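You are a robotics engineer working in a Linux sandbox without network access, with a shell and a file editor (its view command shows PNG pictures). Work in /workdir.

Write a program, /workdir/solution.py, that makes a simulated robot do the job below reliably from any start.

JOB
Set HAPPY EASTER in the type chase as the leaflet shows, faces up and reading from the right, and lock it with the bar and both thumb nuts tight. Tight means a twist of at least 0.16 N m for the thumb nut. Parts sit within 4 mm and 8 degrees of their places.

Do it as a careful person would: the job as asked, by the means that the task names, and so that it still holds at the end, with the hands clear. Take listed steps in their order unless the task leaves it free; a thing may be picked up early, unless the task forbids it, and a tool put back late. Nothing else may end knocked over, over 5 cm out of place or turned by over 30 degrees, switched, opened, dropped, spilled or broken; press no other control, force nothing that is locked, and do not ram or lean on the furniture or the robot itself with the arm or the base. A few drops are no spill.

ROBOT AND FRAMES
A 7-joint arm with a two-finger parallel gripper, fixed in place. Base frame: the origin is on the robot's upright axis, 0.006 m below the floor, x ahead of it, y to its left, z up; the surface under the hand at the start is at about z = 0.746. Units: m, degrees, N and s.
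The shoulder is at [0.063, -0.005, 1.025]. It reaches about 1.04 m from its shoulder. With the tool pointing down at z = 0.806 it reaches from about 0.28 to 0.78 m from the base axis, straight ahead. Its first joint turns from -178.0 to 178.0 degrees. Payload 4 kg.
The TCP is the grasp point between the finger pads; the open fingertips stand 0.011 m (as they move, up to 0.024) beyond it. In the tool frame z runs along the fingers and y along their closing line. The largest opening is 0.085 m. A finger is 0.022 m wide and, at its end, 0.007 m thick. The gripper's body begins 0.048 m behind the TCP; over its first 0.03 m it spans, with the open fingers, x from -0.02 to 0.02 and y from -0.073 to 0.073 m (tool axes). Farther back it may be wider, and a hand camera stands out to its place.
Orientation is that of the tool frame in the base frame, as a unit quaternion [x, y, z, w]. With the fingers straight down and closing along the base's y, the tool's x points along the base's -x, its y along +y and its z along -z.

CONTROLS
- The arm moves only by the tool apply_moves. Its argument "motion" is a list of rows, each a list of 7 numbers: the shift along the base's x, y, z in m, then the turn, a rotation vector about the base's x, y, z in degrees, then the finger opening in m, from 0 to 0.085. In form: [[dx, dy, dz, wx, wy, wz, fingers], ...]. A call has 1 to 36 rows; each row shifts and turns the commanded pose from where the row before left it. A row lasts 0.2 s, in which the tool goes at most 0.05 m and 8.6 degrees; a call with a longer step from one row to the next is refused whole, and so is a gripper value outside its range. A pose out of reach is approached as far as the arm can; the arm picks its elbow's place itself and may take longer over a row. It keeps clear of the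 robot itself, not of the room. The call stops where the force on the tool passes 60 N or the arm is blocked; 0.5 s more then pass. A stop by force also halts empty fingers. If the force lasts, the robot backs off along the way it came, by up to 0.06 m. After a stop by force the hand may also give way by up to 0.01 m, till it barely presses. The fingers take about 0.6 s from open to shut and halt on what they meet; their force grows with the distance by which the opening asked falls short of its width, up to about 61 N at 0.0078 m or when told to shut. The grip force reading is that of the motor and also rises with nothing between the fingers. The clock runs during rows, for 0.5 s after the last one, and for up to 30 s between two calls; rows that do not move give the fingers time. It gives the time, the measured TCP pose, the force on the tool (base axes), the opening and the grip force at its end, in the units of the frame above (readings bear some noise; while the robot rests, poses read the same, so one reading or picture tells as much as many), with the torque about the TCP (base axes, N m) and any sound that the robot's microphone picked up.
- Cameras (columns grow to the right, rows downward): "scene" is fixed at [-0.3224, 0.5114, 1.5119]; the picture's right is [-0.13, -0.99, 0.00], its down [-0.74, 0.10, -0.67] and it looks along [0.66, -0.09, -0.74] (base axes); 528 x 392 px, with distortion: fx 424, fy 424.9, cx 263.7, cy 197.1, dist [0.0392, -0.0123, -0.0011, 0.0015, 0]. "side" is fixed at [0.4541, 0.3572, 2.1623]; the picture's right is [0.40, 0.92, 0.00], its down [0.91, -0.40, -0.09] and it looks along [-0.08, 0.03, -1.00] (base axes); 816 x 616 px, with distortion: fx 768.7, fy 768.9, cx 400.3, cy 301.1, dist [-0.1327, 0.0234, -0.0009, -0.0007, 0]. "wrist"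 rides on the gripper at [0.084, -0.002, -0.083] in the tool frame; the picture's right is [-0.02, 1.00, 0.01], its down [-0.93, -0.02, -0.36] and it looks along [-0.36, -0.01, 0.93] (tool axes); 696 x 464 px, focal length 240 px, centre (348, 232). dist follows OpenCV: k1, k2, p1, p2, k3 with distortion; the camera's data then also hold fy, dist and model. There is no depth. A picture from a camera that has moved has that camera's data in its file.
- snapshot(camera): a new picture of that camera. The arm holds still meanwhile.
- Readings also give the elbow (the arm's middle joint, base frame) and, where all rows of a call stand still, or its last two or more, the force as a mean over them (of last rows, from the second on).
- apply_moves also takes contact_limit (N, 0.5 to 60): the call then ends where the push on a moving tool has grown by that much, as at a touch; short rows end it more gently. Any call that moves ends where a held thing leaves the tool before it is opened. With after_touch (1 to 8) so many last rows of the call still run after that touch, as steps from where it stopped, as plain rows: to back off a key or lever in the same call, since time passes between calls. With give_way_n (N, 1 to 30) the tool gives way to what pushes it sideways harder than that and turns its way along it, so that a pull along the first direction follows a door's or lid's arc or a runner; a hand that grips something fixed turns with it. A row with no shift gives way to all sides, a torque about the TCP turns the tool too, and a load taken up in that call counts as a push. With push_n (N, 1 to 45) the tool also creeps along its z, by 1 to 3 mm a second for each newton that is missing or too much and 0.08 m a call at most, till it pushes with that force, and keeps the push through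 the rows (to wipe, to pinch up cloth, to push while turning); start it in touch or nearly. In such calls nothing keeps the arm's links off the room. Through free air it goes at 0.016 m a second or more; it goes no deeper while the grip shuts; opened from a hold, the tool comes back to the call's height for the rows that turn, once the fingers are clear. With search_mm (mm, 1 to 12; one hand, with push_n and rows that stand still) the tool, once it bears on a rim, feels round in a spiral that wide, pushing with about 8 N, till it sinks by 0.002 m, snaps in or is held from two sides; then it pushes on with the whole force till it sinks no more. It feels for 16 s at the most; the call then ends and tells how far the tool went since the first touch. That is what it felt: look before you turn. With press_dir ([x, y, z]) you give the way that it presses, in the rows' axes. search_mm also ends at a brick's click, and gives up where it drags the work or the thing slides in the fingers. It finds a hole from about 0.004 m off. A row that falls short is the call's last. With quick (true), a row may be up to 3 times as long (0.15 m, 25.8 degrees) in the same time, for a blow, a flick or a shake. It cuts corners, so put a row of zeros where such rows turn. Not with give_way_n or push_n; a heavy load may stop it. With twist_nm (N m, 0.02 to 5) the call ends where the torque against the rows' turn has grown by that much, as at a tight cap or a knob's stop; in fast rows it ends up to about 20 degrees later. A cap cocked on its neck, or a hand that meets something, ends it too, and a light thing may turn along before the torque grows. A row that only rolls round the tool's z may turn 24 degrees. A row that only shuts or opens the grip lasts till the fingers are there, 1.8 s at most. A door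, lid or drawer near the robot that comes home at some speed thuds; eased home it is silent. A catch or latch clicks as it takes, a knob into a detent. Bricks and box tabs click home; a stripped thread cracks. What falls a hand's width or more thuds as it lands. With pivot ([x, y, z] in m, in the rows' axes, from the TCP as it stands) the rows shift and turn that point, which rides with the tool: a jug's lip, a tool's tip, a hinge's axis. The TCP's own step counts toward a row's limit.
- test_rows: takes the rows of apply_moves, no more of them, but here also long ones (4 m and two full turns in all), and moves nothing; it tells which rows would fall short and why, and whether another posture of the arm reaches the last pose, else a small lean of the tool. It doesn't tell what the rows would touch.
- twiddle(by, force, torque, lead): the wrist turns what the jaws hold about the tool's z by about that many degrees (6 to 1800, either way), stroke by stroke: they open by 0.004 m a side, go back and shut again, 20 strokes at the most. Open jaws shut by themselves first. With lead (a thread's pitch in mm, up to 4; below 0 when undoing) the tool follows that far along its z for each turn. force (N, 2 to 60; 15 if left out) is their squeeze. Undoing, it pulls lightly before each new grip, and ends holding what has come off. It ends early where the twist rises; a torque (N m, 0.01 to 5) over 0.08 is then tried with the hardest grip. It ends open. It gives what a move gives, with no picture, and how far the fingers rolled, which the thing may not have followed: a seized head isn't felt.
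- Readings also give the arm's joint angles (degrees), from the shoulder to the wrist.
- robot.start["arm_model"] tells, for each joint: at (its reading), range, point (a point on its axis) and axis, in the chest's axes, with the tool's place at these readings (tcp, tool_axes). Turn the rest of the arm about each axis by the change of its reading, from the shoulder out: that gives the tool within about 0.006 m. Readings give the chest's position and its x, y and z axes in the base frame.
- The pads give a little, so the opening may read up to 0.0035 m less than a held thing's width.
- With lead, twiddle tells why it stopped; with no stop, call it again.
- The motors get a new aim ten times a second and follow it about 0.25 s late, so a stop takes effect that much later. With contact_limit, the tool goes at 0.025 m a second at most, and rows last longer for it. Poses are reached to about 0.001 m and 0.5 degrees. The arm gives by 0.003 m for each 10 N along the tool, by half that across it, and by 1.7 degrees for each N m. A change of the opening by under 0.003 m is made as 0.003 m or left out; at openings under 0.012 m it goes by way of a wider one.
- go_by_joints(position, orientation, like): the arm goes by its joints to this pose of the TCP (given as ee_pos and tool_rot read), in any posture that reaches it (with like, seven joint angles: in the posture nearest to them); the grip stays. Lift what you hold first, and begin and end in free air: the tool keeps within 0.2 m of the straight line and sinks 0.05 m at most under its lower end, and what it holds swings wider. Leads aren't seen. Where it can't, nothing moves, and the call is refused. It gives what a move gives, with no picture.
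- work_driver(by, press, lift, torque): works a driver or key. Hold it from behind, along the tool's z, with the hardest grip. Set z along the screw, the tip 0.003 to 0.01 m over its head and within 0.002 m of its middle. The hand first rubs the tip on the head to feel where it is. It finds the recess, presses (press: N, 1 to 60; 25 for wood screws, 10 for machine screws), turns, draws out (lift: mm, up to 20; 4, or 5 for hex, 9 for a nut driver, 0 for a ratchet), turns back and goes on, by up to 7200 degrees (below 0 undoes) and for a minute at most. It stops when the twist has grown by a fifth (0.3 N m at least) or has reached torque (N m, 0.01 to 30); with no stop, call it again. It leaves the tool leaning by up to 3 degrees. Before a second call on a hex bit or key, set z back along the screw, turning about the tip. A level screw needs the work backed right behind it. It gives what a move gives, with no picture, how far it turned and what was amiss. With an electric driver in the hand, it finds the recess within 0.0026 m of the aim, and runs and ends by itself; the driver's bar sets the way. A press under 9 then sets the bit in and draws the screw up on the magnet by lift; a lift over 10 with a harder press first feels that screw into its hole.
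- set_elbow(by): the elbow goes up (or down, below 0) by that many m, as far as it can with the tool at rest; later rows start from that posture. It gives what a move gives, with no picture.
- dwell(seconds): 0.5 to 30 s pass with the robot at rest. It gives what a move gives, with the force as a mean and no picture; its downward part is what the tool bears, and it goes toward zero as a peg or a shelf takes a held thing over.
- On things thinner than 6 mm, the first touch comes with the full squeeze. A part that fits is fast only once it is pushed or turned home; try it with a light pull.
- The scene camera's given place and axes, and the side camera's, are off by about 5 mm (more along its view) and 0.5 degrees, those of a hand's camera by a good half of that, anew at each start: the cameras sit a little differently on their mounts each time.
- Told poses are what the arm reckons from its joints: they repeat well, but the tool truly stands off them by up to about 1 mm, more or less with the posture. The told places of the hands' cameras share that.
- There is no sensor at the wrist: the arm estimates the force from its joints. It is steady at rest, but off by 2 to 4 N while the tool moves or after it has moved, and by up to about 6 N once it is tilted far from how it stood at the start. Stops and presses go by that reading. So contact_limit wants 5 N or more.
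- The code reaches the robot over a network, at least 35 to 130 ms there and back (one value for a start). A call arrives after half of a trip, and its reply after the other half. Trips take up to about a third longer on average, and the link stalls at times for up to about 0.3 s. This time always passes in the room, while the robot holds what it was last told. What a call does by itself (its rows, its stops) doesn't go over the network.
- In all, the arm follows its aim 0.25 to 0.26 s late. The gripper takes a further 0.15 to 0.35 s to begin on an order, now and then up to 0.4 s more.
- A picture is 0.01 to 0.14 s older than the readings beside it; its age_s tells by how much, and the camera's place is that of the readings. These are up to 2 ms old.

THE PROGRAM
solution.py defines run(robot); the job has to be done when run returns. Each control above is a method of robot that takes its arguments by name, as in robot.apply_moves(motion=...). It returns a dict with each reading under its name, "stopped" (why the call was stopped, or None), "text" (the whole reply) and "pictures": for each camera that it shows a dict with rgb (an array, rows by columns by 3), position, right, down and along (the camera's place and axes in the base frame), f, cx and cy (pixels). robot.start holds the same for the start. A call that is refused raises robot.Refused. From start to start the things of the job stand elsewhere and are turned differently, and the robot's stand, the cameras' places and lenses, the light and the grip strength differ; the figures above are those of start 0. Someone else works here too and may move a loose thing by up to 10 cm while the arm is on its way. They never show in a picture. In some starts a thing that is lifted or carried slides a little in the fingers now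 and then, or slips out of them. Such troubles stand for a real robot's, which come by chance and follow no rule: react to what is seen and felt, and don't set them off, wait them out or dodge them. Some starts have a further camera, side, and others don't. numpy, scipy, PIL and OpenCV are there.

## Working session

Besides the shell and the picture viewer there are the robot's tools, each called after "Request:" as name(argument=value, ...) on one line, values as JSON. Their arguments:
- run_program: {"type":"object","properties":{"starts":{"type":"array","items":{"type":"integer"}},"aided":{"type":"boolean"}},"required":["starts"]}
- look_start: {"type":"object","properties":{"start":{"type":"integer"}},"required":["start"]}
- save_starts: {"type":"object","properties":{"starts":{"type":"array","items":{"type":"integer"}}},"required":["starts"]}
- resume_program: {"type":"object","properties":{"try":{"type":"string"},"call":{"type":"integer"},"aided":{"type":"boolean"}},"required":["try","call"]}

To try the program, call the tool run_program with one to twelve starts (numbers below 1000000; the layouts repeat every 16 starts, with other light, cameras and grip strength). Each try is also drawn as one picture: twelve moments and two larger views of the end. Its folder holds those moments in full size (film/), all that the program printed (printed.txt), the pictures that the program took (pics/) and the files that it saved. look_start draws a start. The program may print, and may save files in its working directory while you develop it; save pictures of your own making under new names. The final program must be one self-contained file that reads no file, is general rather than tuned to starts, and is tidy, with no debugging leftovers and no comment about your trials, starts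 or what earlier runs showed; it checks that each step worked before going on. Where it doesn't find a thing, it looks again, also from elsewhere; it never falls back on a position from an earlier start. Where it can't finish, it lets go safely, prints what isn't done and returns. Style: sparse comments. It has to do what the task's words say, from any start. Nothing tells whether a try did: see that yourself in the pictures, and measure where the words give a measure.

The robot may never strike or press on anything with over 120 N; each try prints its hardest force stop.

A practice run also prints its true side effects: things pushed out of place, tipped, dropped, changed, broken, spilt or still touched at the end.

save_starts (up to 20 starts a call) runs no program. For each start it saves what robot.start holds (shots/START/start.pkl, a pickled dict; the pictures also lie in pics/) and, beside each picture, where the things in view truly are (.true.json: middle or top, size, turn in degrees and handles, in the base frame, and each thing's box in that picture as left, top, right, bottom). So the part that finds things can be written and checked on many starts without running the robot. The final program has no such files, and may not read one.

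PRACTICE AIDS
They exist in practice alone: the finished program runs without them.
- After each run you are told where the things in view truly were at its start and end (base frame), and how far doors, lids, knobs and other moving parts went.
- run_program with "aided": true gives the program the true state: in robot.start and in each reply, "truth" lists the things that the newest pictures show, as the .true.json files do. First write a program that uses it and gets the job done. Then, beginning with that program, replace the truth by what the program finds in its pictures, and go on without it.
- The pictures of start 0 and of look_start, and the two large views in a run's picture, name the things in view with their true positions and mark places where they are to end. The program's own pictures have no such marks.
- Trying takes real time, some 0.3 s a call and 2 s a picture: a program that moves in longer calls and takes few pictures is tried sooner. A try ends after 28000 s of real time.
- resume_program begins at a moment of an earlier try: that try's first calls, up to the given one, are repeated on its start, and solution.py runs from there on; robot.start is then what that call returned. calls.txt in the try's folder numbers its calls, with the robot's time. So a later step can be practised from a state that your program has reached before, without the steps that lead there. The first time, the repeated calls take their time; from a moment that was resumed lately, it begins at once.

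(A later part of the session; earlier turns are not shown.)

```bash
            arm.opening = OPEN
        heights, points = cv2.dilate(self.airspace(), disc(4)) + 2 * MM, self.hand_and_load()
        for i in sorted(np.flatnonzero(fit), key=cost.__getitem__):
            beam = target + np.outer(np.linspace(0.04, reach * far[i], 20), sight[i])
            if (clearance(heights, poses[i:i + 1], points)[0] > 0
                    and np.all(beam[:, 2] > self.terrain.table + pick(self.terrain.rise, cell_of(beam)) - 0.02)):
                self.travel(poses[i])
                self.views.append(arm.look())
                return self.views[-1]
        raise Mishap("there is no place to look from")

    def look_around(self, point):
        """Pictures of a point's surroundings from several sides."""
        self.views = []
        for side in turn(Z, bearing(point - ROOT) + np.arange(0, 360, 72))[:, :3, 0]:
            with contextlib.suppress(Mishap):
                self.look_at(point, angle_between(SIGHT_LINES, Z + side / 3), 0.24, 0.09)
        if not self.views:
            raise Mishap("there is no place to look from")
        return list(self.views)

    def survey(self):
        for offset in (0, 25, 12):
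            views = self.overview(offset)
            self.terrain = Terrain(*measure_clutter(views))
            self.chase = find_chase(views, self.terrain.table)
            if self.chase and self.calibrate(views):
                self.take_stock(views, self.chase.centre, 0.8)
                self.terrain.map_ground(mosaic(views, self.terrain.table + 5 * MM), self.chase, self.loose)
                return
        raise Mishap("the chase was not found")

    def calibrate(self, views):
        """Find how the camera truly sits on the hand, from pictures of the chase with the hand turned every way."""
        def place(state, view):
            return nudged(chase.pose, state) @ scaled(chase.scale + state[6] / 100), view.told @ nudged(np.eye(4), state[7:])

        chase, self.views = self.chase, []
        for twist, leans in ((0, (0, 15)), (75, (-28, -15)), (150, (0,)), (150, (25, 15)), (0, (-25, -15)),
                             (-75, (0,)), (-150, (-30, -15)), (-150, (0,))):
            with contextlib.suppress(Mishap):
                self.look_at(origin(chase.pose), abs(SLANTS - 25) / 3, 0.17, 0.045, twist + around(15, 15), leans)
        sightings = [(chase.shape, view, view.free, place) for view in self.views + views_on(chase.centre, views, 12)]
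        state, share, _ = fit_edges(sightings, [4, 4, 8, 0.05, 0.05, 1, 2, 3, 3, 5, 0.3, 0.3, 0.3], (14, 10, 8, 6, 4, 3, 2, 2, 1.5))
        if share < 0.6:
            return False
        self.arm.correction = nudged(np.eye(4), state[7:])
        self.chase = Part("chase", nudged(chase.pose, state), float(np.mean(chase.scale)) + state[6] / 100).levelled()
        self.terrain.table = origin(self.chase.pose)[2] - PLATE * MM
        for view in self.views + views:
            view.correct(self.arm.correction)
        return True

    def see_chase(self, view, others=()):
        """Follow the chase. Returns False if it was gone and had to be looked for."""
        seen = found_again(self.chase, [view], [3, 3, 0.3, 0, 0, 1], [*self.parts(), *self.in_hand(), *others])
        if seen:
            self.chase = seen.at(raised(seen.pose, 0.3 * (self.terrain.table + PLATE * MM - origin(seen.pose)[2])))
        return seen is not None

    def find_chase_again(self):
        views = self.look_around(self.chase.centre)
        found = find_chase(views, self.terrain.table)
        if not found:
            raise Mishap("the chase is out of sight")
        pose = raised(found.pose, origin(self.chase.pose)[2] - origin(found.pose)[2])
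        self.chase = self.chase.at(pose).fitted(views, [3, 3, 0.3, 0, 0, 1])

    def examine(self, middle, thorough=True):
        """Look closely at a place, and add the part that lies there to the loose ones."""
        part = self.identify(middle, thorough)
        if part is None or any(np.linalg.norm(part.centre - other.centre) < 12 * MM for other in self.parts()):
            return False
        if part.kind == "S" and part.tilt < 5:
            views = [self.look_at(part.centre, 3 * SLANTS, 0.1, 0.02, side * np.arange(20, 160, 20), (-20, 0, 18, 34))
                     for side in (1, -1)]
            if np.mean([turned_round(part.fitted([view], [1, 1, 0, 0, 0, 1]), view) for view in views]) > 0.5:
                part = part.turned(180)
        self.loose.append(part)
        self.terrain.account_for(part)
        return True

    def identify(self, middle, thorough):
        views = [view for view in views_on(middle, self.views, 3) if np.linalg.norm(view.eye - middle) < 0.19]
        if all(angle_between(view.eye - middle, Z) > 28 for view in views):
            views.append(self.look_at(middle, SLANTS / 2, 0.125))
        if all(angle_between(view.eye - middle, views[-1].eye - middle) < 20 for view in views):
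            views.append(self.look_at(middle, 2 * np.maximum(33 - angle_between(SIGHT_LINES, views[-1].eye - middle), 0)))
        known = (views, self.chase.scale, self.parts())
        found = list(read_block(middle, [Z], *known))
        if best_of(found) and best_of(found)[0].share > SURE + 0.12:
            return best_of(found)[0]
        found += [read_nut(middle, *known), *read_block(middle, SIGHT_LINES[1:], *known)]
        body = read_plain_block(middle, *known)
        if best_of(found)[0].share > SURE:
            return best_of(found)[0]
        if body.share < SURE - 0.15 and not thorough:
            return None
        sides = [sign * body.pose[:3, axis] for axis in (0, 1) for sign in (1, -1)]
        for side in sorted(sides, key=lambda side: -dot(side, views[-1].eye - middle)):
            if not facing(views, body.centre, side * 0.8):
                with contextlib.suppress(Mishap):
                    slant = angle_between(SIGHT_LINES, side)
                    views.append(self.look_at(body.centre, np.where(slant < 56, slant, np.inf), leans=(-20, 0, 18, 34)))
            for block in best_of(read_block(body.centre, [side, unit(side + Z / 2)], *known)):
                if block.share > SURE:
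                    return block
        body = body.fitted(views, [1, 1, 1, 0, 0, 2, 4, 4, 4], hidden_by=known[2])
        if body.share < SURE:
            return None
        face_down = all(facing(views, body.centre, side) for side in sides)
        return body.at(about(body.centre, turn(sides[0], 180 * face_down)) @ body.pose)

    def take_stock(self, views, centre, reach):
        """Examine what stands out in some pictures round a point, and fainter marks while parts are missing."""
        terrain = self.terrain
        if self.missing()["bar"] and (bar := find_bar(views, terrain.table, self.chase.scale)):
            self.loose.append(bar)
            terrain.account_for(bar)
        strength = small_things(views, terrain.table + np.array([0.021, 0.029]))
        strength *= np.clip(2.3 * (1 - range_from(centre) / reach), 0, 1) * (1 - 0.5 * footprints([self.chase], 3))
        strength[(cv2.medianBlur(np.uint8(terrain.rise > 0), 31) > 0) | (range_from(ROOT) > 0.93)] = 0
        strength[footprints(self.parts(), 3)] = 0
        cells = peaks(strength, 6, 0.7)
        clear = min(np.sum(pick(strength, cells) > 1.8), self.missing().total() + 2)
        spots = point_of(cells[:clear + 6], terrain.table + 0.015)
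        spots[:clear] = spots[np.argsort(bearing(spots[:clear] - ROOT))]
        for i, spot in enumerate(spots):
            if (i < clear or self.missing()) and not pick(footprints(self.parts(), 3), cell_of(spot)):
                with contextlib.suppress(Mishap):
                    self.examine(spot, i < clear)

    def search(self, views, centre, reach):
        """Forget the loose parts that are no longer where they were, and take stock again."""
        for part in [part for part in self.loose if np.linalg.norm(part.centre - centre) < reach]:
            near = views_on(part.centre, views, 4)
            others = [other for other in self.parts() if other is not part]
            if near and part.fitted(near, [1, 1, 1, 1, 1, 2], (3, 2, 1.5), others).share < 0.45:
                self.loose.remove(part)
        self.take_stock(views, centre, reach)

    def find(self, kind):
        """The loose part of a kind that lies nearest the chase, or else a block that could not be read."""
        while self.doubts:
            point = np.r_[self.doubts.pop()[:2], self.terrain.table + 0.015]
            self.search(self.look_around(point), point, 0.22)
        for again in (False, True):
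            if again:
                self.views = []
                self.search(self.overview(), self.chase.centre, 0.9)
            found = ([part for part in self.loose if part.kind == kind]
                     or [part for part in self.loose if part.kind == "block" and kind in FACES])
            if found:
                return min(found, key=lambda part: np.linalg.norm(part.centre - self.chase.centre))
        raise Mishap("it was not found")
E
cat > src/85_plan.py <<'E'


# ---------------------------------------------------------------- choosing grips: hand poses in a part's frame

Grip = collections.namedtuple("Grip", "cost pose width room")
SQUEEZE = 9 * MM


def fingertips_at(frames, width):
    return frames @ DOWN @ shift(0, 0, -fingertip(width))


def lean(poses):
    return angle_between(poses[..., :3, 2], -Z)


def all_grips(part):
    """Ways to hold a part, in groups that share a width, rated by how much of the pads bears on it and where."""
    body, sides = part.box.copy(), [*turn(Z, range(0, 360, 90)), *turn(X, (90, -90))]
    if part.kind == "nut":
        body[0, 2], sides = NUT_NECK * MM * part.scale, turn(Z, bearing(part.pose[2]) + np.arange(0, 360, 45))
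    pad = lattice(around(10, 2), [0], np.arange(1, 24, 2)) * MM
    angle, u, v = lattice(np.arange(-180, 180, 7.5), around(0.75, 0.25), around(0.8, 0.2)).T
    for side in sides:
        size = np.ptp(body, axis=0) if part.kind == "nut" else abs(np.ptp(body, axis=0) @ side[:3, :3])
        tips = shift(u * size[0] / 2, 0, v * size[2] / 2) @ turn(Y, angle)
        poses = fingertips_at(shift(body.mean(0)) @ side @ tips, size[1])
        near = (lean(part.pose @ poses) < 64) & (size[1] < 0.06)
        points = apply(tips[near], pad)
        bears = np.all(abs(points) < size / [7 if part.kind == "nut" else 2, 2, 2], 2)
        area = bears.sum(1) + 0.01
        off_centre = np.linalg.norm(np.sum(points * bears[..., None], 1), axis=1) / area
        costs = 8 * np.log(100 / area) + 0.3 * off_centre / MM
        yield [Grip(cost, pose, size[1], 0) for cost, pose in zip(costs[area > 9], poses[near][area > 9])]


def usable(poses, heights, opening):
    fit = reachable(poses) & reachable(raised(poses, 0.035))
    fit[fit] = clearance(heights, poses[fit], hand_points(opening)) > 1.5 * MM
    return fit


def grips_at(pose, grips, heights, stance=None):
    """Those of some equally wide grips that have room at a part's pose, the handiest first."""
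    if not grips:
        return []
    hands = pose @ np.array([grip.pose for grip in grips])
    costs = lean(hands) / 5 + 40 * abs(hands[:, 2, 1]) + 150 * np.maximum(posture(hands)[0] - 0.68, 0)
    if stance is not None:
        costs += 0.2 * effort(stance, to_stance(hands))
    narrow, wide = (usable(hands, heights, grips[0].width + room) for room in (7 * MM, 14 * MM))
    found = [grip._replace(cost=grip.cost + costs[i] + 5 * (not wide[i]), room=(14 if wide[i] else 7) * MM)
             for i, grip in enumerate(grips) if narrow[i]]
    return sorted(found, key=lambda grip: grip.cost)


def block_grips(block):
    """From front and back, above the bar, with the pads clear of the neighbour on the right."""
    return [Grip(abs(tilt) * 2 + back, fingertips_at(
        shift(block.size[0] / 2 - PAD - (1.5 + back + abs(tilt) / 8) * MM, 0, (BAR_TOP * block.scale + 2.5 + abs(tilt) / 10) * MM)
        @ turn(Y, tilt) @ turn(Z, side), block.size[1]), block.size[1], 0) for tilt, back, side in lattice((0, 8, -8), (0, 3), (0, 180))]


def stroke_for(nut, heights):
    """The grip on a seated nut from which the hand can turn it farthest clockwise, and how far that is."""
    options = []
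    for tilt in (0, 6, -6, 12, -12):
        yaws = bearing(nut.centre - ROOT) - bearing(nut.pose[:3, 0]) - around(156, 12)
        grips = fingertips_at(shift(0, 0, (NUT_NECK * nut.scale + 0.5) * MM) @ turn(Z, yaws) @ turn(Y, tilt), nut.size[1])
        runs = ndimage.find_objects(ndimage.label(usable(nut.pose @ grips, heights, nut.size[1] + SQUEEZE))[0])
        options += [(12 * (run.stop - run.start - 1), abs(tilt), grips[run.start]) for run, in runs]
    sweep, _, pose = max(options or [(0, 0, None)], key=lambda option: option[0] / (3 + option[1]))
    if sweep < 36:
        raise Mishap("there is no room to turn the nut")
    return Grip(0, pose, nut.size[1], 0), sweep


def seating_grips(part, heights):
    """Grips with which a part can be put where it is."""
    if part.kind == "nut":
        return [stroke_for(part, heights)[0]]
    if part.kind in FACES:
        return grips_at(part.pose, block_grips(part), heights)
    across = [grip for grips in all_grips(part) for grip in grips if abs(grip.pose[1, 1]) > 0.9]
    return grips_at(part.pose, across, heights)[:400]


def same_ways(kind):
    """The turns that leave a part looking the same."""
    return range(0, 360, 15) if kind == "nut" else (0, 180) if kind in ("bar", "H", "daisy") else (0,)


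def plan_rest(part, grips, onward, heights, places, rooms):
    """One of some grips and a hand pose that sets the part on the mat, as far upright as one move gets it."""
    tipping = fingertips_at(shift(part.box.mean(0)) @ turn(Z, np.repeat(range(0, 360, 90), 2)) @ turn(Y, [32, -32] * 4), 0.024)
    spots = (shift(places)[:, None] @ turn(Z, range(0, 360, 20))).reshape(-1, 4, 4)
    crowding = np.repeat(0.3 / rooms + 20 * abs(np.linalg.norm(places[:, :2] - ROOT[:2], axis=1) - 0.5), 18)

    @functools.lru_cache(None)
    def resting(*up):
        rest = turning(np.array(up), Z) @ shift(-part.box.mean(0))
        rest = raised(rest, -apply(rest, part.rim())[:, 2].min())
        later = np.array([grip.pose for grip in onward[:4]]) if up[2] > 0.5 and onward else tipping
        stuck = ~usable((spots[:, None] @ rest @ later).reshape(-1, 4, 4), heights, 0.04).reshape(len(spots), -1).any(1)
        return rest, crowding + 25 * stuck + 45 * (1 - up[2])

    options = []
    for grip, quarter, short in itertools.product(grips, range(0, 360, 90), (0, 9, -9, 18, -18)):
        axis = grip.pose[:3, 1] * [1, 1, 0] if part.kind == "nut" else np.round(grip.pose[:3, 1])
        rest, costs = resting(*np.round(apply(turn(unit(axis), quarter), X if axis[2] else Z), 4))
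        release = rest @ about(part.box.mean(0), turn(axis, short))
        release = raised(release, 0.5 * MM - apply(release, part.rim())[:, 2].min()) @ grip.pose
        if lean(release) < 64 and apply(release, hand_points(0.032))[:, 2].min() > 1.5 * MM:
            options.append((costs + grip.cost + lean(release) / 5 + abs(short) / 2 + 1e4 * ~reachable(spots @ release), grip, release))
    costs = np.reshape([option[0] for option in options], (-1, len(spots)))
    for option, spot in zip(*np.unravel_index(np.argsort(costs, axis=None)[:4000], costs.shape)):
        _, grip, release = options[option]
        hand = spots[spot:spot + 1] @ release
        load = apply(inverse(grip.pose), surface(part.box, 6 * MM))
        if usable(hand, heights, grip.width + 14 * MM)[0] and clearance(heights, hand, load)[0] > -6 * MM:
            return grip, hand[0]
    raise Mishap("there is no way to take it and set it down")
E
cat > src/90_job.py <<'E'


# ---------------------------------------------------------------- the job

PITCH = 1 * MM


def seats(scale):
    """Every part in its place in the chase's frame, in the leaflet's order."""
    places = [("bar", 0, 0, 0)]
    for side, row in ROWS:
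        lefts = WALL_X - np.cumsum([WIDTHS[kind] for kind in row])
        places += [(kind, left + WIDTHS[kind] / 2, side * (WALL_Y + DEPTH / 2) / 2, 0) for kind, left in zip(row, lefts)]
    places += [("nut", side * STUD_X, 0, BAR_TOP) for side in (1, -1)]
    return [Part(kind, shift(np.array(place) * MM * scale), scale) for kind, *place in places]


class Compositor(Scout):
    """Takes the parts one by one and puts them into the chase."""

    def do_job(self):
        self.survey()
        places = seats(self.chase.scale)
        for stage in (places[:-2], places):
            for _ in range(3):
                for seat in stage:
                    if seat not in self.seated:
                        self.install(seat)
                self.inspect()
                if all(seat in self.seated for seat in stage):
                    break
            else:
                raise Mishap("not all parts stay in their places")

    def install(self, seat):
        failures, chance = [], np.random.default_rng(0)
        for _ in range(14):
            try:
                self.recover()
                if self.advance(seat, lambda grip: grip.cost + chance.normal(0, 2 * len(failures))):
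                    return
            except Mishap as trouble:
                failures.append(str(trouble))
                if failures.count(failures[-1]) > 4:
                    break
        raise Mishap(f"{seat.kind}: {failures[-1] if failures else 'it could not be brought into a good grip'}")

    def advance(self, seat, rating):
        """Seat a part, or else move it to where it can be taken better. Returns whether it is seated."""
        part = self.find(seat.kind)
        onward = seating_grips(seat.at(self.chase.pose @ seat.pose), self.surroundings(part)) if part.kind == seat.kind else []
        heights = self.terrain.heights([self.chase, *(other for other in self.parts() if other is not part)])
        direct = [(grip, way) for way in same_ways(part.kind) if part.tilt < (15 if part.kind == "bar" else 5)
                  for grip in grips_at(part.turned(way).pose, onward, heights, self.arm.stance)]
        if direct:
            grip, way = min(direct, key=lambda option: rating(option[0]))
            part.pose = part.turned(way).pose
            self.take(part, grip)
            self.put_in(seat)
            return True
        by_direction = {}
        for grip in sorted((grip for grips in all_grips(part) for grip in grips_at(part.pose, grips, heights, self.arm.stance)), key=rating):
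            by_direction.setdefault(grip.pose[:3, :3].tobytes(), []).append(grip._replace(cost=rating(grip)))
        grips = [grip for group in by_direction.values() for grip in group[:13:4]]
        grip, hand = plan_rest(part, grips, onward, heights, *self.terrain.free_places([self.chase, *self.parts()]))
        self.take(part, grip)
        self.set_down(hand)
        return False

    def surroundings(self, but=None):
        return self.terrain.heights([self.chase, *(part for part in self.loose if part is not but)])

    def recover(self):
        """Get the hand empty and into free air."""
        self.lift()
        if self.held:
            self.see_held(self.arm.look())
            grip = Grip(0, inverse(self.held.pose), self.arm.width, 0)
            things = [self.chase, *self.parts()]
            self.set_down(plan_rest(self.held, [grip], [], self.terrain.heights(things), *self.terrain.free_places(things))[1])

    def lift(self, least=0.0):
        pose = self.above(self.arm.aim, least)
        if distance(pose, self.arm.aim) > 2 * MM:
            self.arm.glide(pose, 0.012, rest=2)

    def take(self, part, grip):
        arm = self.arm
        arm.opening = grip.width + grip.room
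        self.travel(self.above(part.pose @ grip.pose, 0.024))
        self.loose.remove(part)
        self.views, self.doubts = [], [part.centre]
        slack = 0.1 if swing(part.pose, part.levelled().pose) < 0.1 else 1
        seen = found_again(part, [arm.look()], [1.5, 1.5, 0.3, slack, slack, 1.5], self.parts())
        if seen is None or distance(seen.pose, part.pose) > 4 * MM:
            raise Mishap("it is not where it was")
        hand = seen.pose @ grip.pose
        if arm.feel(raised(self.above(hand, 0.024), -4 * MM), hand) and distance(arm.pose, hand) > 2.5 * MM:
            raise Mishap("the fingers met something")
        arm.fingers(grip.width - SQUEEZE)
        if abs(arm.width - grip.width) > 3.5 * MM:
            arm.fingers(grip.width + grip.room)
            raise Mishap("the fingers did not close on it")
        self.held, self.doubts = part.at(inverse(grip.pose)), []
        self.lift(0.016)
        self.check_hold(arm.look())

    def check_grip(self):
        if self.arm.width < self.arm.opening + 2 * MM:
            self.held, self.doubts = None, [origin(self.arm.pose)]
            raise Mishap("it slipped out of the fingers")

    def see_held(self, view):
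        """Measure how the part sits in the fingers."""
        self.check_grip()
        part, hand = self.in_hand()[0], self.arm.pose
        found = [found_again(part, [view], [1, 0.4, 0.4, 0.2, 2, 0.6], [], hand)]
        if found[0] is None or found[0].share < SURE or distance(found[0].pose, part.pose) > 1.2 * MM:
            offsets = lattice(around(12, 1), [0], around(10, 1)) * MM @ hand[:3, :3].T
            guesses = [part.at(about(part.centre, turn(hand[:3, 1], angle)) @ part.pose).slid([view], offsets) for angle in around(40, 4)]
            found += [found_again(guess, [view], [2, 0.4, 2, 0.2, 4, 0.6], [], hand) for guess in best_of(guesses, 3)]
            if found[0]:
                found[0].share += 0.08
        for seen in best_of(filter(None, found)):
            self.held = seen.at(inverse(hand) @ seen.pose)
            return distance(seen.pose, part.pose) < 2.2 * MM and swing(seen.pose, part.pose) < 5
        return False

    def check_hold(self, view):
        if not self.see_held(view):
            raise Mishap("it slid in the fingers")

    def release(self, room):
        part = self.in_hand()[0]
        self.held, self.views, self.doubts = None, [], [part.centre]
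        self.arm.fingers(self.arm.width + room)
        self.lift(0.024)
        return part

    def set_down(self, hand):
        self.travel(self.above(hand))
        self.check_hold(self.arm.look())
        lowest = apply(hand @ self.held.pose, self.held.rim())[:, 2].min()
        hand = raised(hand, self.terrain.table + 0.5 * MM - lowest)
        if self.arm.feel(hand) and distance(self.arm.pose, hand) > 5 * MM:
            self.check_grip()
            self.terrain.mat[footprints(self.in_hand(), 15)] = 0
            raise Mishap("the place on the mat is not free")
        part = self.release(14 * MM)
        if part.kind != "bar" and self.examine(part.centre):
            self.doubts = []

    def put_in(self, seat):
        arm, scale = self.arm, self.chase.scale
        room = (origin(seat.pose)[0] - seat.size[0] / 2 + WALL_X * MM * scale) * (seat.kind in FACES)
        entry = shift(-min(room / 2, 3 * MM), 0, 0.7 * MM) @ seat.pose
        for _ in range(4):
            self.travel(self.above(self.chase.pose @ entry @ inverse(self.held.pose)))
            view = arm.look()
            if not self.see_chase(view):
                self.find_chase_again()
                continue
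            self.check_hold(view)
            hand = self.chase.pose @ entry @ inverse(self.held.pose)
            if distance(self.above(hand), arm.pose) < 2.5 * MM and swing(hand, arm.pose) < 2:
                break
        else:
            raise Mishap("it could not be lined up with its place")
        self.lower(hand, (7.2 if seat.kind == "nut" else 4) * MM * scale)
        if seat.kind == "nut":
            self.tighten(seat)
        else:
            if room > 5 * MM:
                arm.feel(shift(3.6 * MM * self.chase.pose[:3, 0]) @ arm.aim)
            self.release(8 * MM)
        view = arm.look()
        self.see_chase(view, [seat.at(self.chase.pose @ seat.pose)])
        if not self.in_place(seat, [view]) and not self.in_place(seat, self.views_of_chase()):
            raise Mishap("it does not sit in its place")
        self.seated[seat], self.doubts = seat, []

    def lower(self, hand, slack):
        """Bring the held part down, and feel for the opening if it lands on a rim."""
        arm = self.arm
        for _ in range(3):
            height = origin(arm.pose)[2] - origin(hand)[2]
            touched = arm.feel(raised(hand, max(height - 3 * MM, 0)), hand)
            self.check_grip()
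            if not touched or origin(arm.pose)[2] - origin(hand)[2] < slack:
                return
            arm.follow([arm.aim], rest=2, push_n=6, search_mm=3, press_dir=[0, 0, -1])
            arm.aim = arm.pose
            hand = raised(arm.pose, origin(hand)[2] - origin(arm.pose)[2])
        raise Mishap("it does not go down into its place")

    def see_nut(self, seat):
        """How far the chase has turned about a nut's stud, and how high the nut stands over the bar."""
        view, before, stud = self.arm.look(), self.chase, origin(self.chase.pose @ seat.pose)
        offsets = lattice(around(1, 1), around(1, 1), [0]) * MM
        self.chase = best_of(before.at(about(stud, turn(Z, -angle)) @ before.pose).slid([view], offsets) for angle in range(30))[0]
        if not self.see_chase(view, [seat.at(self.chase.pose @ seat.pose)]):
            self.chase = before
        nut = seat.at(self.chase.pose @ seat.pose)
        seen = nut.slid([view], np.outer(np.arange(-1, 12, 0.5) * MM, Z)).fitted([view], [0.1, 0.1, 2, 0, 0, 0], (3, 2, 1.5))
        return wrap(bearing(before.pose[:3, 0]) - bearing(self.chase.pose[:3, 0])), origin(seen.pose)[2] - origin(nut.pose)[2]

    def screw(self, seat, angle, step, **options):
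        """Turn the hand clockwise about a stud, following the thread. Returns whether it was stopped."""
        angles = np.arange(step, angle + step / 2, step)
        turns = about(origin(self.chase.pose @ seat.pose), turn(Z, -angles))
        return self.arm.follow(raised(turns @ self.arm.aim, -PITCH * angles / 360), rest=1, **options) is not None

    def press(self):
        self.arm.follow([raised(self.arm.aim, -3 * MM)])

    def is_tight(self, seat, idle):
        """Try the nut in small steps: it is tight if it resists, or takes the pressed chase along."""
        twists, turned = [], 0
        for _ in range(3):
            for _ in range(2):
                self.screw(seat, 1.2, 1.2)
                twists.append(self.arm.twist - idle)
            turned += self.see_nut(seat)[0]
            if turned > 1.5:
                return True
        return np.mean(twists[1:]) > 0.24

    def tighten(self, seat):
        """Run the held nut down stroke by stroke, slowly at the end, and let it go."""
        arm, idle, total = self.arm, [0.0], 0
        grip, sweep = stroke_for(seat.at(self.chase.pose @ seat.pose), self.surroundings())
        height = self.see_nut(seat)[1]
        while total < 12 * 360:
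            self.press()
            left = sweep
            while left > 0:
                free = min(left, 24 * ((height - 0.9 * MM) / PITCH * 360 // 24))
                angle = free if free > 0 else min(left, 24)
                start = arm.stance[3]
                stopped = self.screw(seat, angle, 6 if free > 0 else 4, twist_nm=0.25)
                angle = max(start - arm.stance[3], 4) if stopped else angle
                left, total, height = left - angle, total + angle, height - PITCH * angle / 360
                turned = self.see_nut(seat)[0]
                if stopped or turned > 1.5 or arm.twist - np.median(idle) > 0.2:
                    if stopped:
                        self.press()
                    if height < 2 * MM and self.is_tight(seat, np.median(idle)):
                        self.release(SQUEEZE)
                        return
                    left -= 12
                else:
                    idle.append(arm.twist)
                left -= left % 12
            arm.fingers(grip.width + SQUEEZE)
            hand = raised(self.chase.pose @ seat.pose, max(height, 0)) @ grip.pose
            back = np.linspace(arm.stance[3] - to_stance(hand)[3], 0, 2 + sweep // 8)
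            arm.go(about(origin(self.chase.pose @ seat.pose), turn(Z, back)) @ hand)
            height = self.see_nut(seat)[1]
            arm.fingers(grip.width - SQUEEZE)
            self.check_grip()
        self.release(SQUEEZE)
        raise Mishap("it does not get tight")

    def in_place(self, seat, views):
        part = seat.at(self.chase.pose @ seat.pose)
        others = [other.at(self.chase.pose @ other.pose) for other in self.seated if other is not seat]
        views = views_on(part.centre, views, 3) or views
        near = part.slid(views, lattice(around(3, 0.5), around(1, 0.5), [0]) * MM @ part.pose[:3, :3].T)
        seen = found_again(near, views, [1, 1, 0.5, 2, 2, 2], others)
        return seen is not None and distance(seen.pose, part.pose) < 3 * MM and seen.tilt < (1.5 if seat.kind == "bar" else 5)

    def views_of_chase(self):
        self.find_chase_again()
        return list(self.views)

    def inspect(self):
        views = self.views_of_chase()
        for seat in [seat for seat in self.seated if not self.in_place(seat, views)]:
            del self.seated[seat]
            self.doubts = [self.chase.centre]


def run(robot):
    scene = robot.start["pictures"]["scene"]
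    eye, along = np.array(scene["position"]), np.array(scene["along"])
    job = Compositor(Arm(robot), float(bearing(eye + along * (0.75 - eye[2]) / along[2] - ROOT)))
    try:
        job.do_job()
        print("HAPPY EASTER is set and both nuts are tight.")
    except (Mishap, robot.Refused) as trouble:
        for _ in range(3 if job.chase else 0):
            with contextlib.suppress(Mishap, robot.Refused):
                job.recover()
        left = NEEDED - collections.Counter(seat.kind for seat in job.seated)
        print(f"Stopped: {trouble}. Not in place: {', '.join(left.elements())}.")
E
python3 - <<'E'
p='src/70_find.py'; s=open(p).read()
s=s.replace('''def find_chase(views, colours, table):''','''def find_chase(views, table):''')
s=s.replace('''    found = []
    dark_strips''','''    found, colours = [], mosaic(views, table + 0.012)
    dark_strips''')
s=s.replace('''def find_bar(views, colours, table, scale):''','''def find_bar(views, table, scale):''')
s=s.replace('''    red_strips = cv2''','''    colours = mosaic(views, table + 0.016)
    red_strips = cv2''')
open(p,'w').write(s)
p='src/40_parts.py'; s=open(p).read()
s=s.replace('''    def boxes(self):''','''    def rim(self):
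        """Points in the part's frame on which it can rest."""
        if self.kind != "nut":
            return corners(self.box)
        return np.vstack([vector(*prism.rim.T, z) for prism in self.shape for z in (prism.low, prism.high)]) * self.scale

    def boxes(self):''')
open(p,'w').write(s)
p='src/20_view.py'; s=open(p).read()
s=s.replace('''def hand_points(opening, room=2 * MM):''','''@functools.lru_cache(32)
def hand_points(opening, room=2 * MM):''')
open(p,'w').write(s)
p='src/80_look.py'; s=open(p).read()
s=s.replace("self.doubts = [], {}, [], []","self.doubts = [], [], [], []").replace("self.seated.values()","self.seated")
s=s.replace('"""Follow the chase. Returns False if it was gone and had to be looked for."""','"""Follow the chase; returns whether the picture shows it."""')
open(p,'w').write(s)
p='src/90_job.py'; s=open(p).read()
s=s.replace("        self.seated[seat], self.doubts = seat, []\n","        self.seated, self.doubts = [*self.seated, seat], []\n").replace("del self.seated[seat]","self.seated.remove(seat)")
open(p,'w').write(s)
E
cat > dev/tail_job.py <<'E'

def _fmt(x):
    if isinstance(x, Part): return "%s%s s%.2f" % (x.kind, show(x.pose), x.share)
    if isinstance(x, Grip): return "grip(c%.0f w%.0f r%.0f lean%.0f)" % (x.cost, x.width / MM, x.room / MM, lean(x.pose))
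    if isinstance(x, np.ndarray): return str(np.int32(to_stance(x) * [1, 1000, 1000, 1, 1, 1])) if x.shape == (4, 4) else str(np.round(x / MM).astype(int)) if x.size == 3 else "."
    if isinstance(x, (float, np.floating)): return "%.4g" % x
    if isinstance(x, tuple): return "(" + ", ".join(map(_fmt, x)) + ")"
    return str(x) if isinstance(x, (str, int, bool, np.bool_, type(None))) else "."
def _trace(owner, name, after=None, before=False):
    f = globals()[name] if owner is None else getattr(owner, name)
    def g(*a, **k):
        args = " ".join(s for s in map(_fmt, a) if s != ".")
        if before: log(name, args, "t=%.0f" % [c[2]["time_s"] for c in _CALLS if "time_s" in c[2]][-1])
        try: r = f(*a, **k)
        except Mishap as e:
            if not getattr(e, "told", 0): log("!!", name, args, e); e.told = 1
            raise
        if not before: log(" ", name, args, "->", _fmt(r), after(r, *a) if after else "")
        return r
    if owner is None: globals()[name] = g
    else: setattr(owner, name, g)
def _fa(part, views, spread, others, axes=np.eye(4), f=found_again):
    r = f(part, views, spread, others, axes)
    s = r or part.fitted(views, spread, (6, 4, 3, 2, 1.5), others, axes)
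    L = [round(face_likeness(s, v), 2) for v in facing(views, s.centre, s.pose[:3, 2])[:1]] if s.kind in FACES else []
    log("    fit", part.kind, "ok" if r else "NO", "s%.2f" % s.share, *L, np.round(gap(inverse(axes) @ part.pose, inverse(axes) @ s.pose), 1))
    if _LOG: _FITS.append((len(_CALLS) - 1, [(p.kind, p.pose, p.scale) for p in [part, *others]], [v.call for v in views], spread, axes))
    return r
found_again, _FITS = _fa, []
def _look(self, f=Arm.look):
    v = f(self); v.call = len(_CALLS) - 1; return v
Arm.look = _look
for _n in ("install", "take", "set_down", "put_in", "tighten", "inspect", "search", "overview", "find_chase_again"): _trace(Compositor, _n, before=True)
for _n in ("identify", "in_place", "see_nut", "is_tight"): _trace(Compositor, _n)
_trace(Compositor, "advance")
_trace(Compositor, "recover", lambda r, s: np.int32([c[2]["joint angles"] for c in _CALLS if "joint angles" in c[2]][-1]))
_trace(Compositor, "lower", lambda r, s, h, k: (origin(s.arm.pose) - origin(h)) / MM)
_trace(Compositor, "screw", lambda r, s, *a: "twist %.2f fz %.1f" % (s.arm.twist, _CALLS[-1][2]["force"][2]))
_trace(Compositor, "calibrate", lambda r, s, v: (gap(np.eye(4), s.arm.correction), _fmt(s.chase), s.chase.scale))
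_trace(Compositor, "take_stock", lambda r, s, *a: (dict(s.missing()), [p.kind for p in s.loose if p.kind not in NEEDED]))
def _init(self, *a, f=Compositor.__init__):
    global _JOB
    _JOB = self; f(self, *a)
Compositor.__init__ = _init
def _body(robot, f=run):
    try: f(robot)
    finally:
        if _LOG: _pickle.dump((_FITS, _JOB.arm.correction), open("fits.pkl", "wb"))
run = _recorded(_body)
E
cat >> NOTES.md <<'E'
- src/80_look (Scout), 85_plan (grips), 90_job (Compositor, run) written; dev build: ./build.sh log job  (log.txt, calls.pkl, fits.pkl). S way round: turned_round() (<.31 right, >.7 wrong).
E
./build.sh log job; python3 --version
```

```text
1808 solution.py
Python 3.13.15
```

```bash
cd /workdir && wc -l src/*.py dev/*.py && cat build.sh
```

```text
   130 src/10_core.py
   137 src/20_view.py
   144 src/30_fit.py
   145 src/40_parts.py
   130 src/50_arm.py
    90 src/60_map.py
    95 src/65_terrain.py
   204 src/70_find.py
   229 src/80_look.py
   122 src/85_plan.py
   295 src/90_job.py
     9 dev/clutter.py
    29 dev/faces.py
    12 dev/fitchase.py
    37 dev/geofit.py
    17 dev/glyphs.py
    30 dev/nutfit.py
    20 dev/pads.py
     5 dev/pic.py
    33 dev/s1.py
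    20 dev/sbn.py
    17 dev/t1.py
    10 dev/t2.py
    23 dev/t3.py
    14 dev/t4.py
    13 dev/t5.py
    20 dev/tail_exp1.py
    34 dev/tail_exp2.py
    49 dev/tail_job.py
    38 dev/tail_log.py
    55 dev/util.py
  2206 total
#!/bin/bash
# usage: build.sh [dev tails...]
cd /workdir; cat src/*.py > solution.py
for t in "$@"; do cat dev/tail_$t.py >> solution.py; done
python3 -m py_compile solution.py && wc -l solution.py
```

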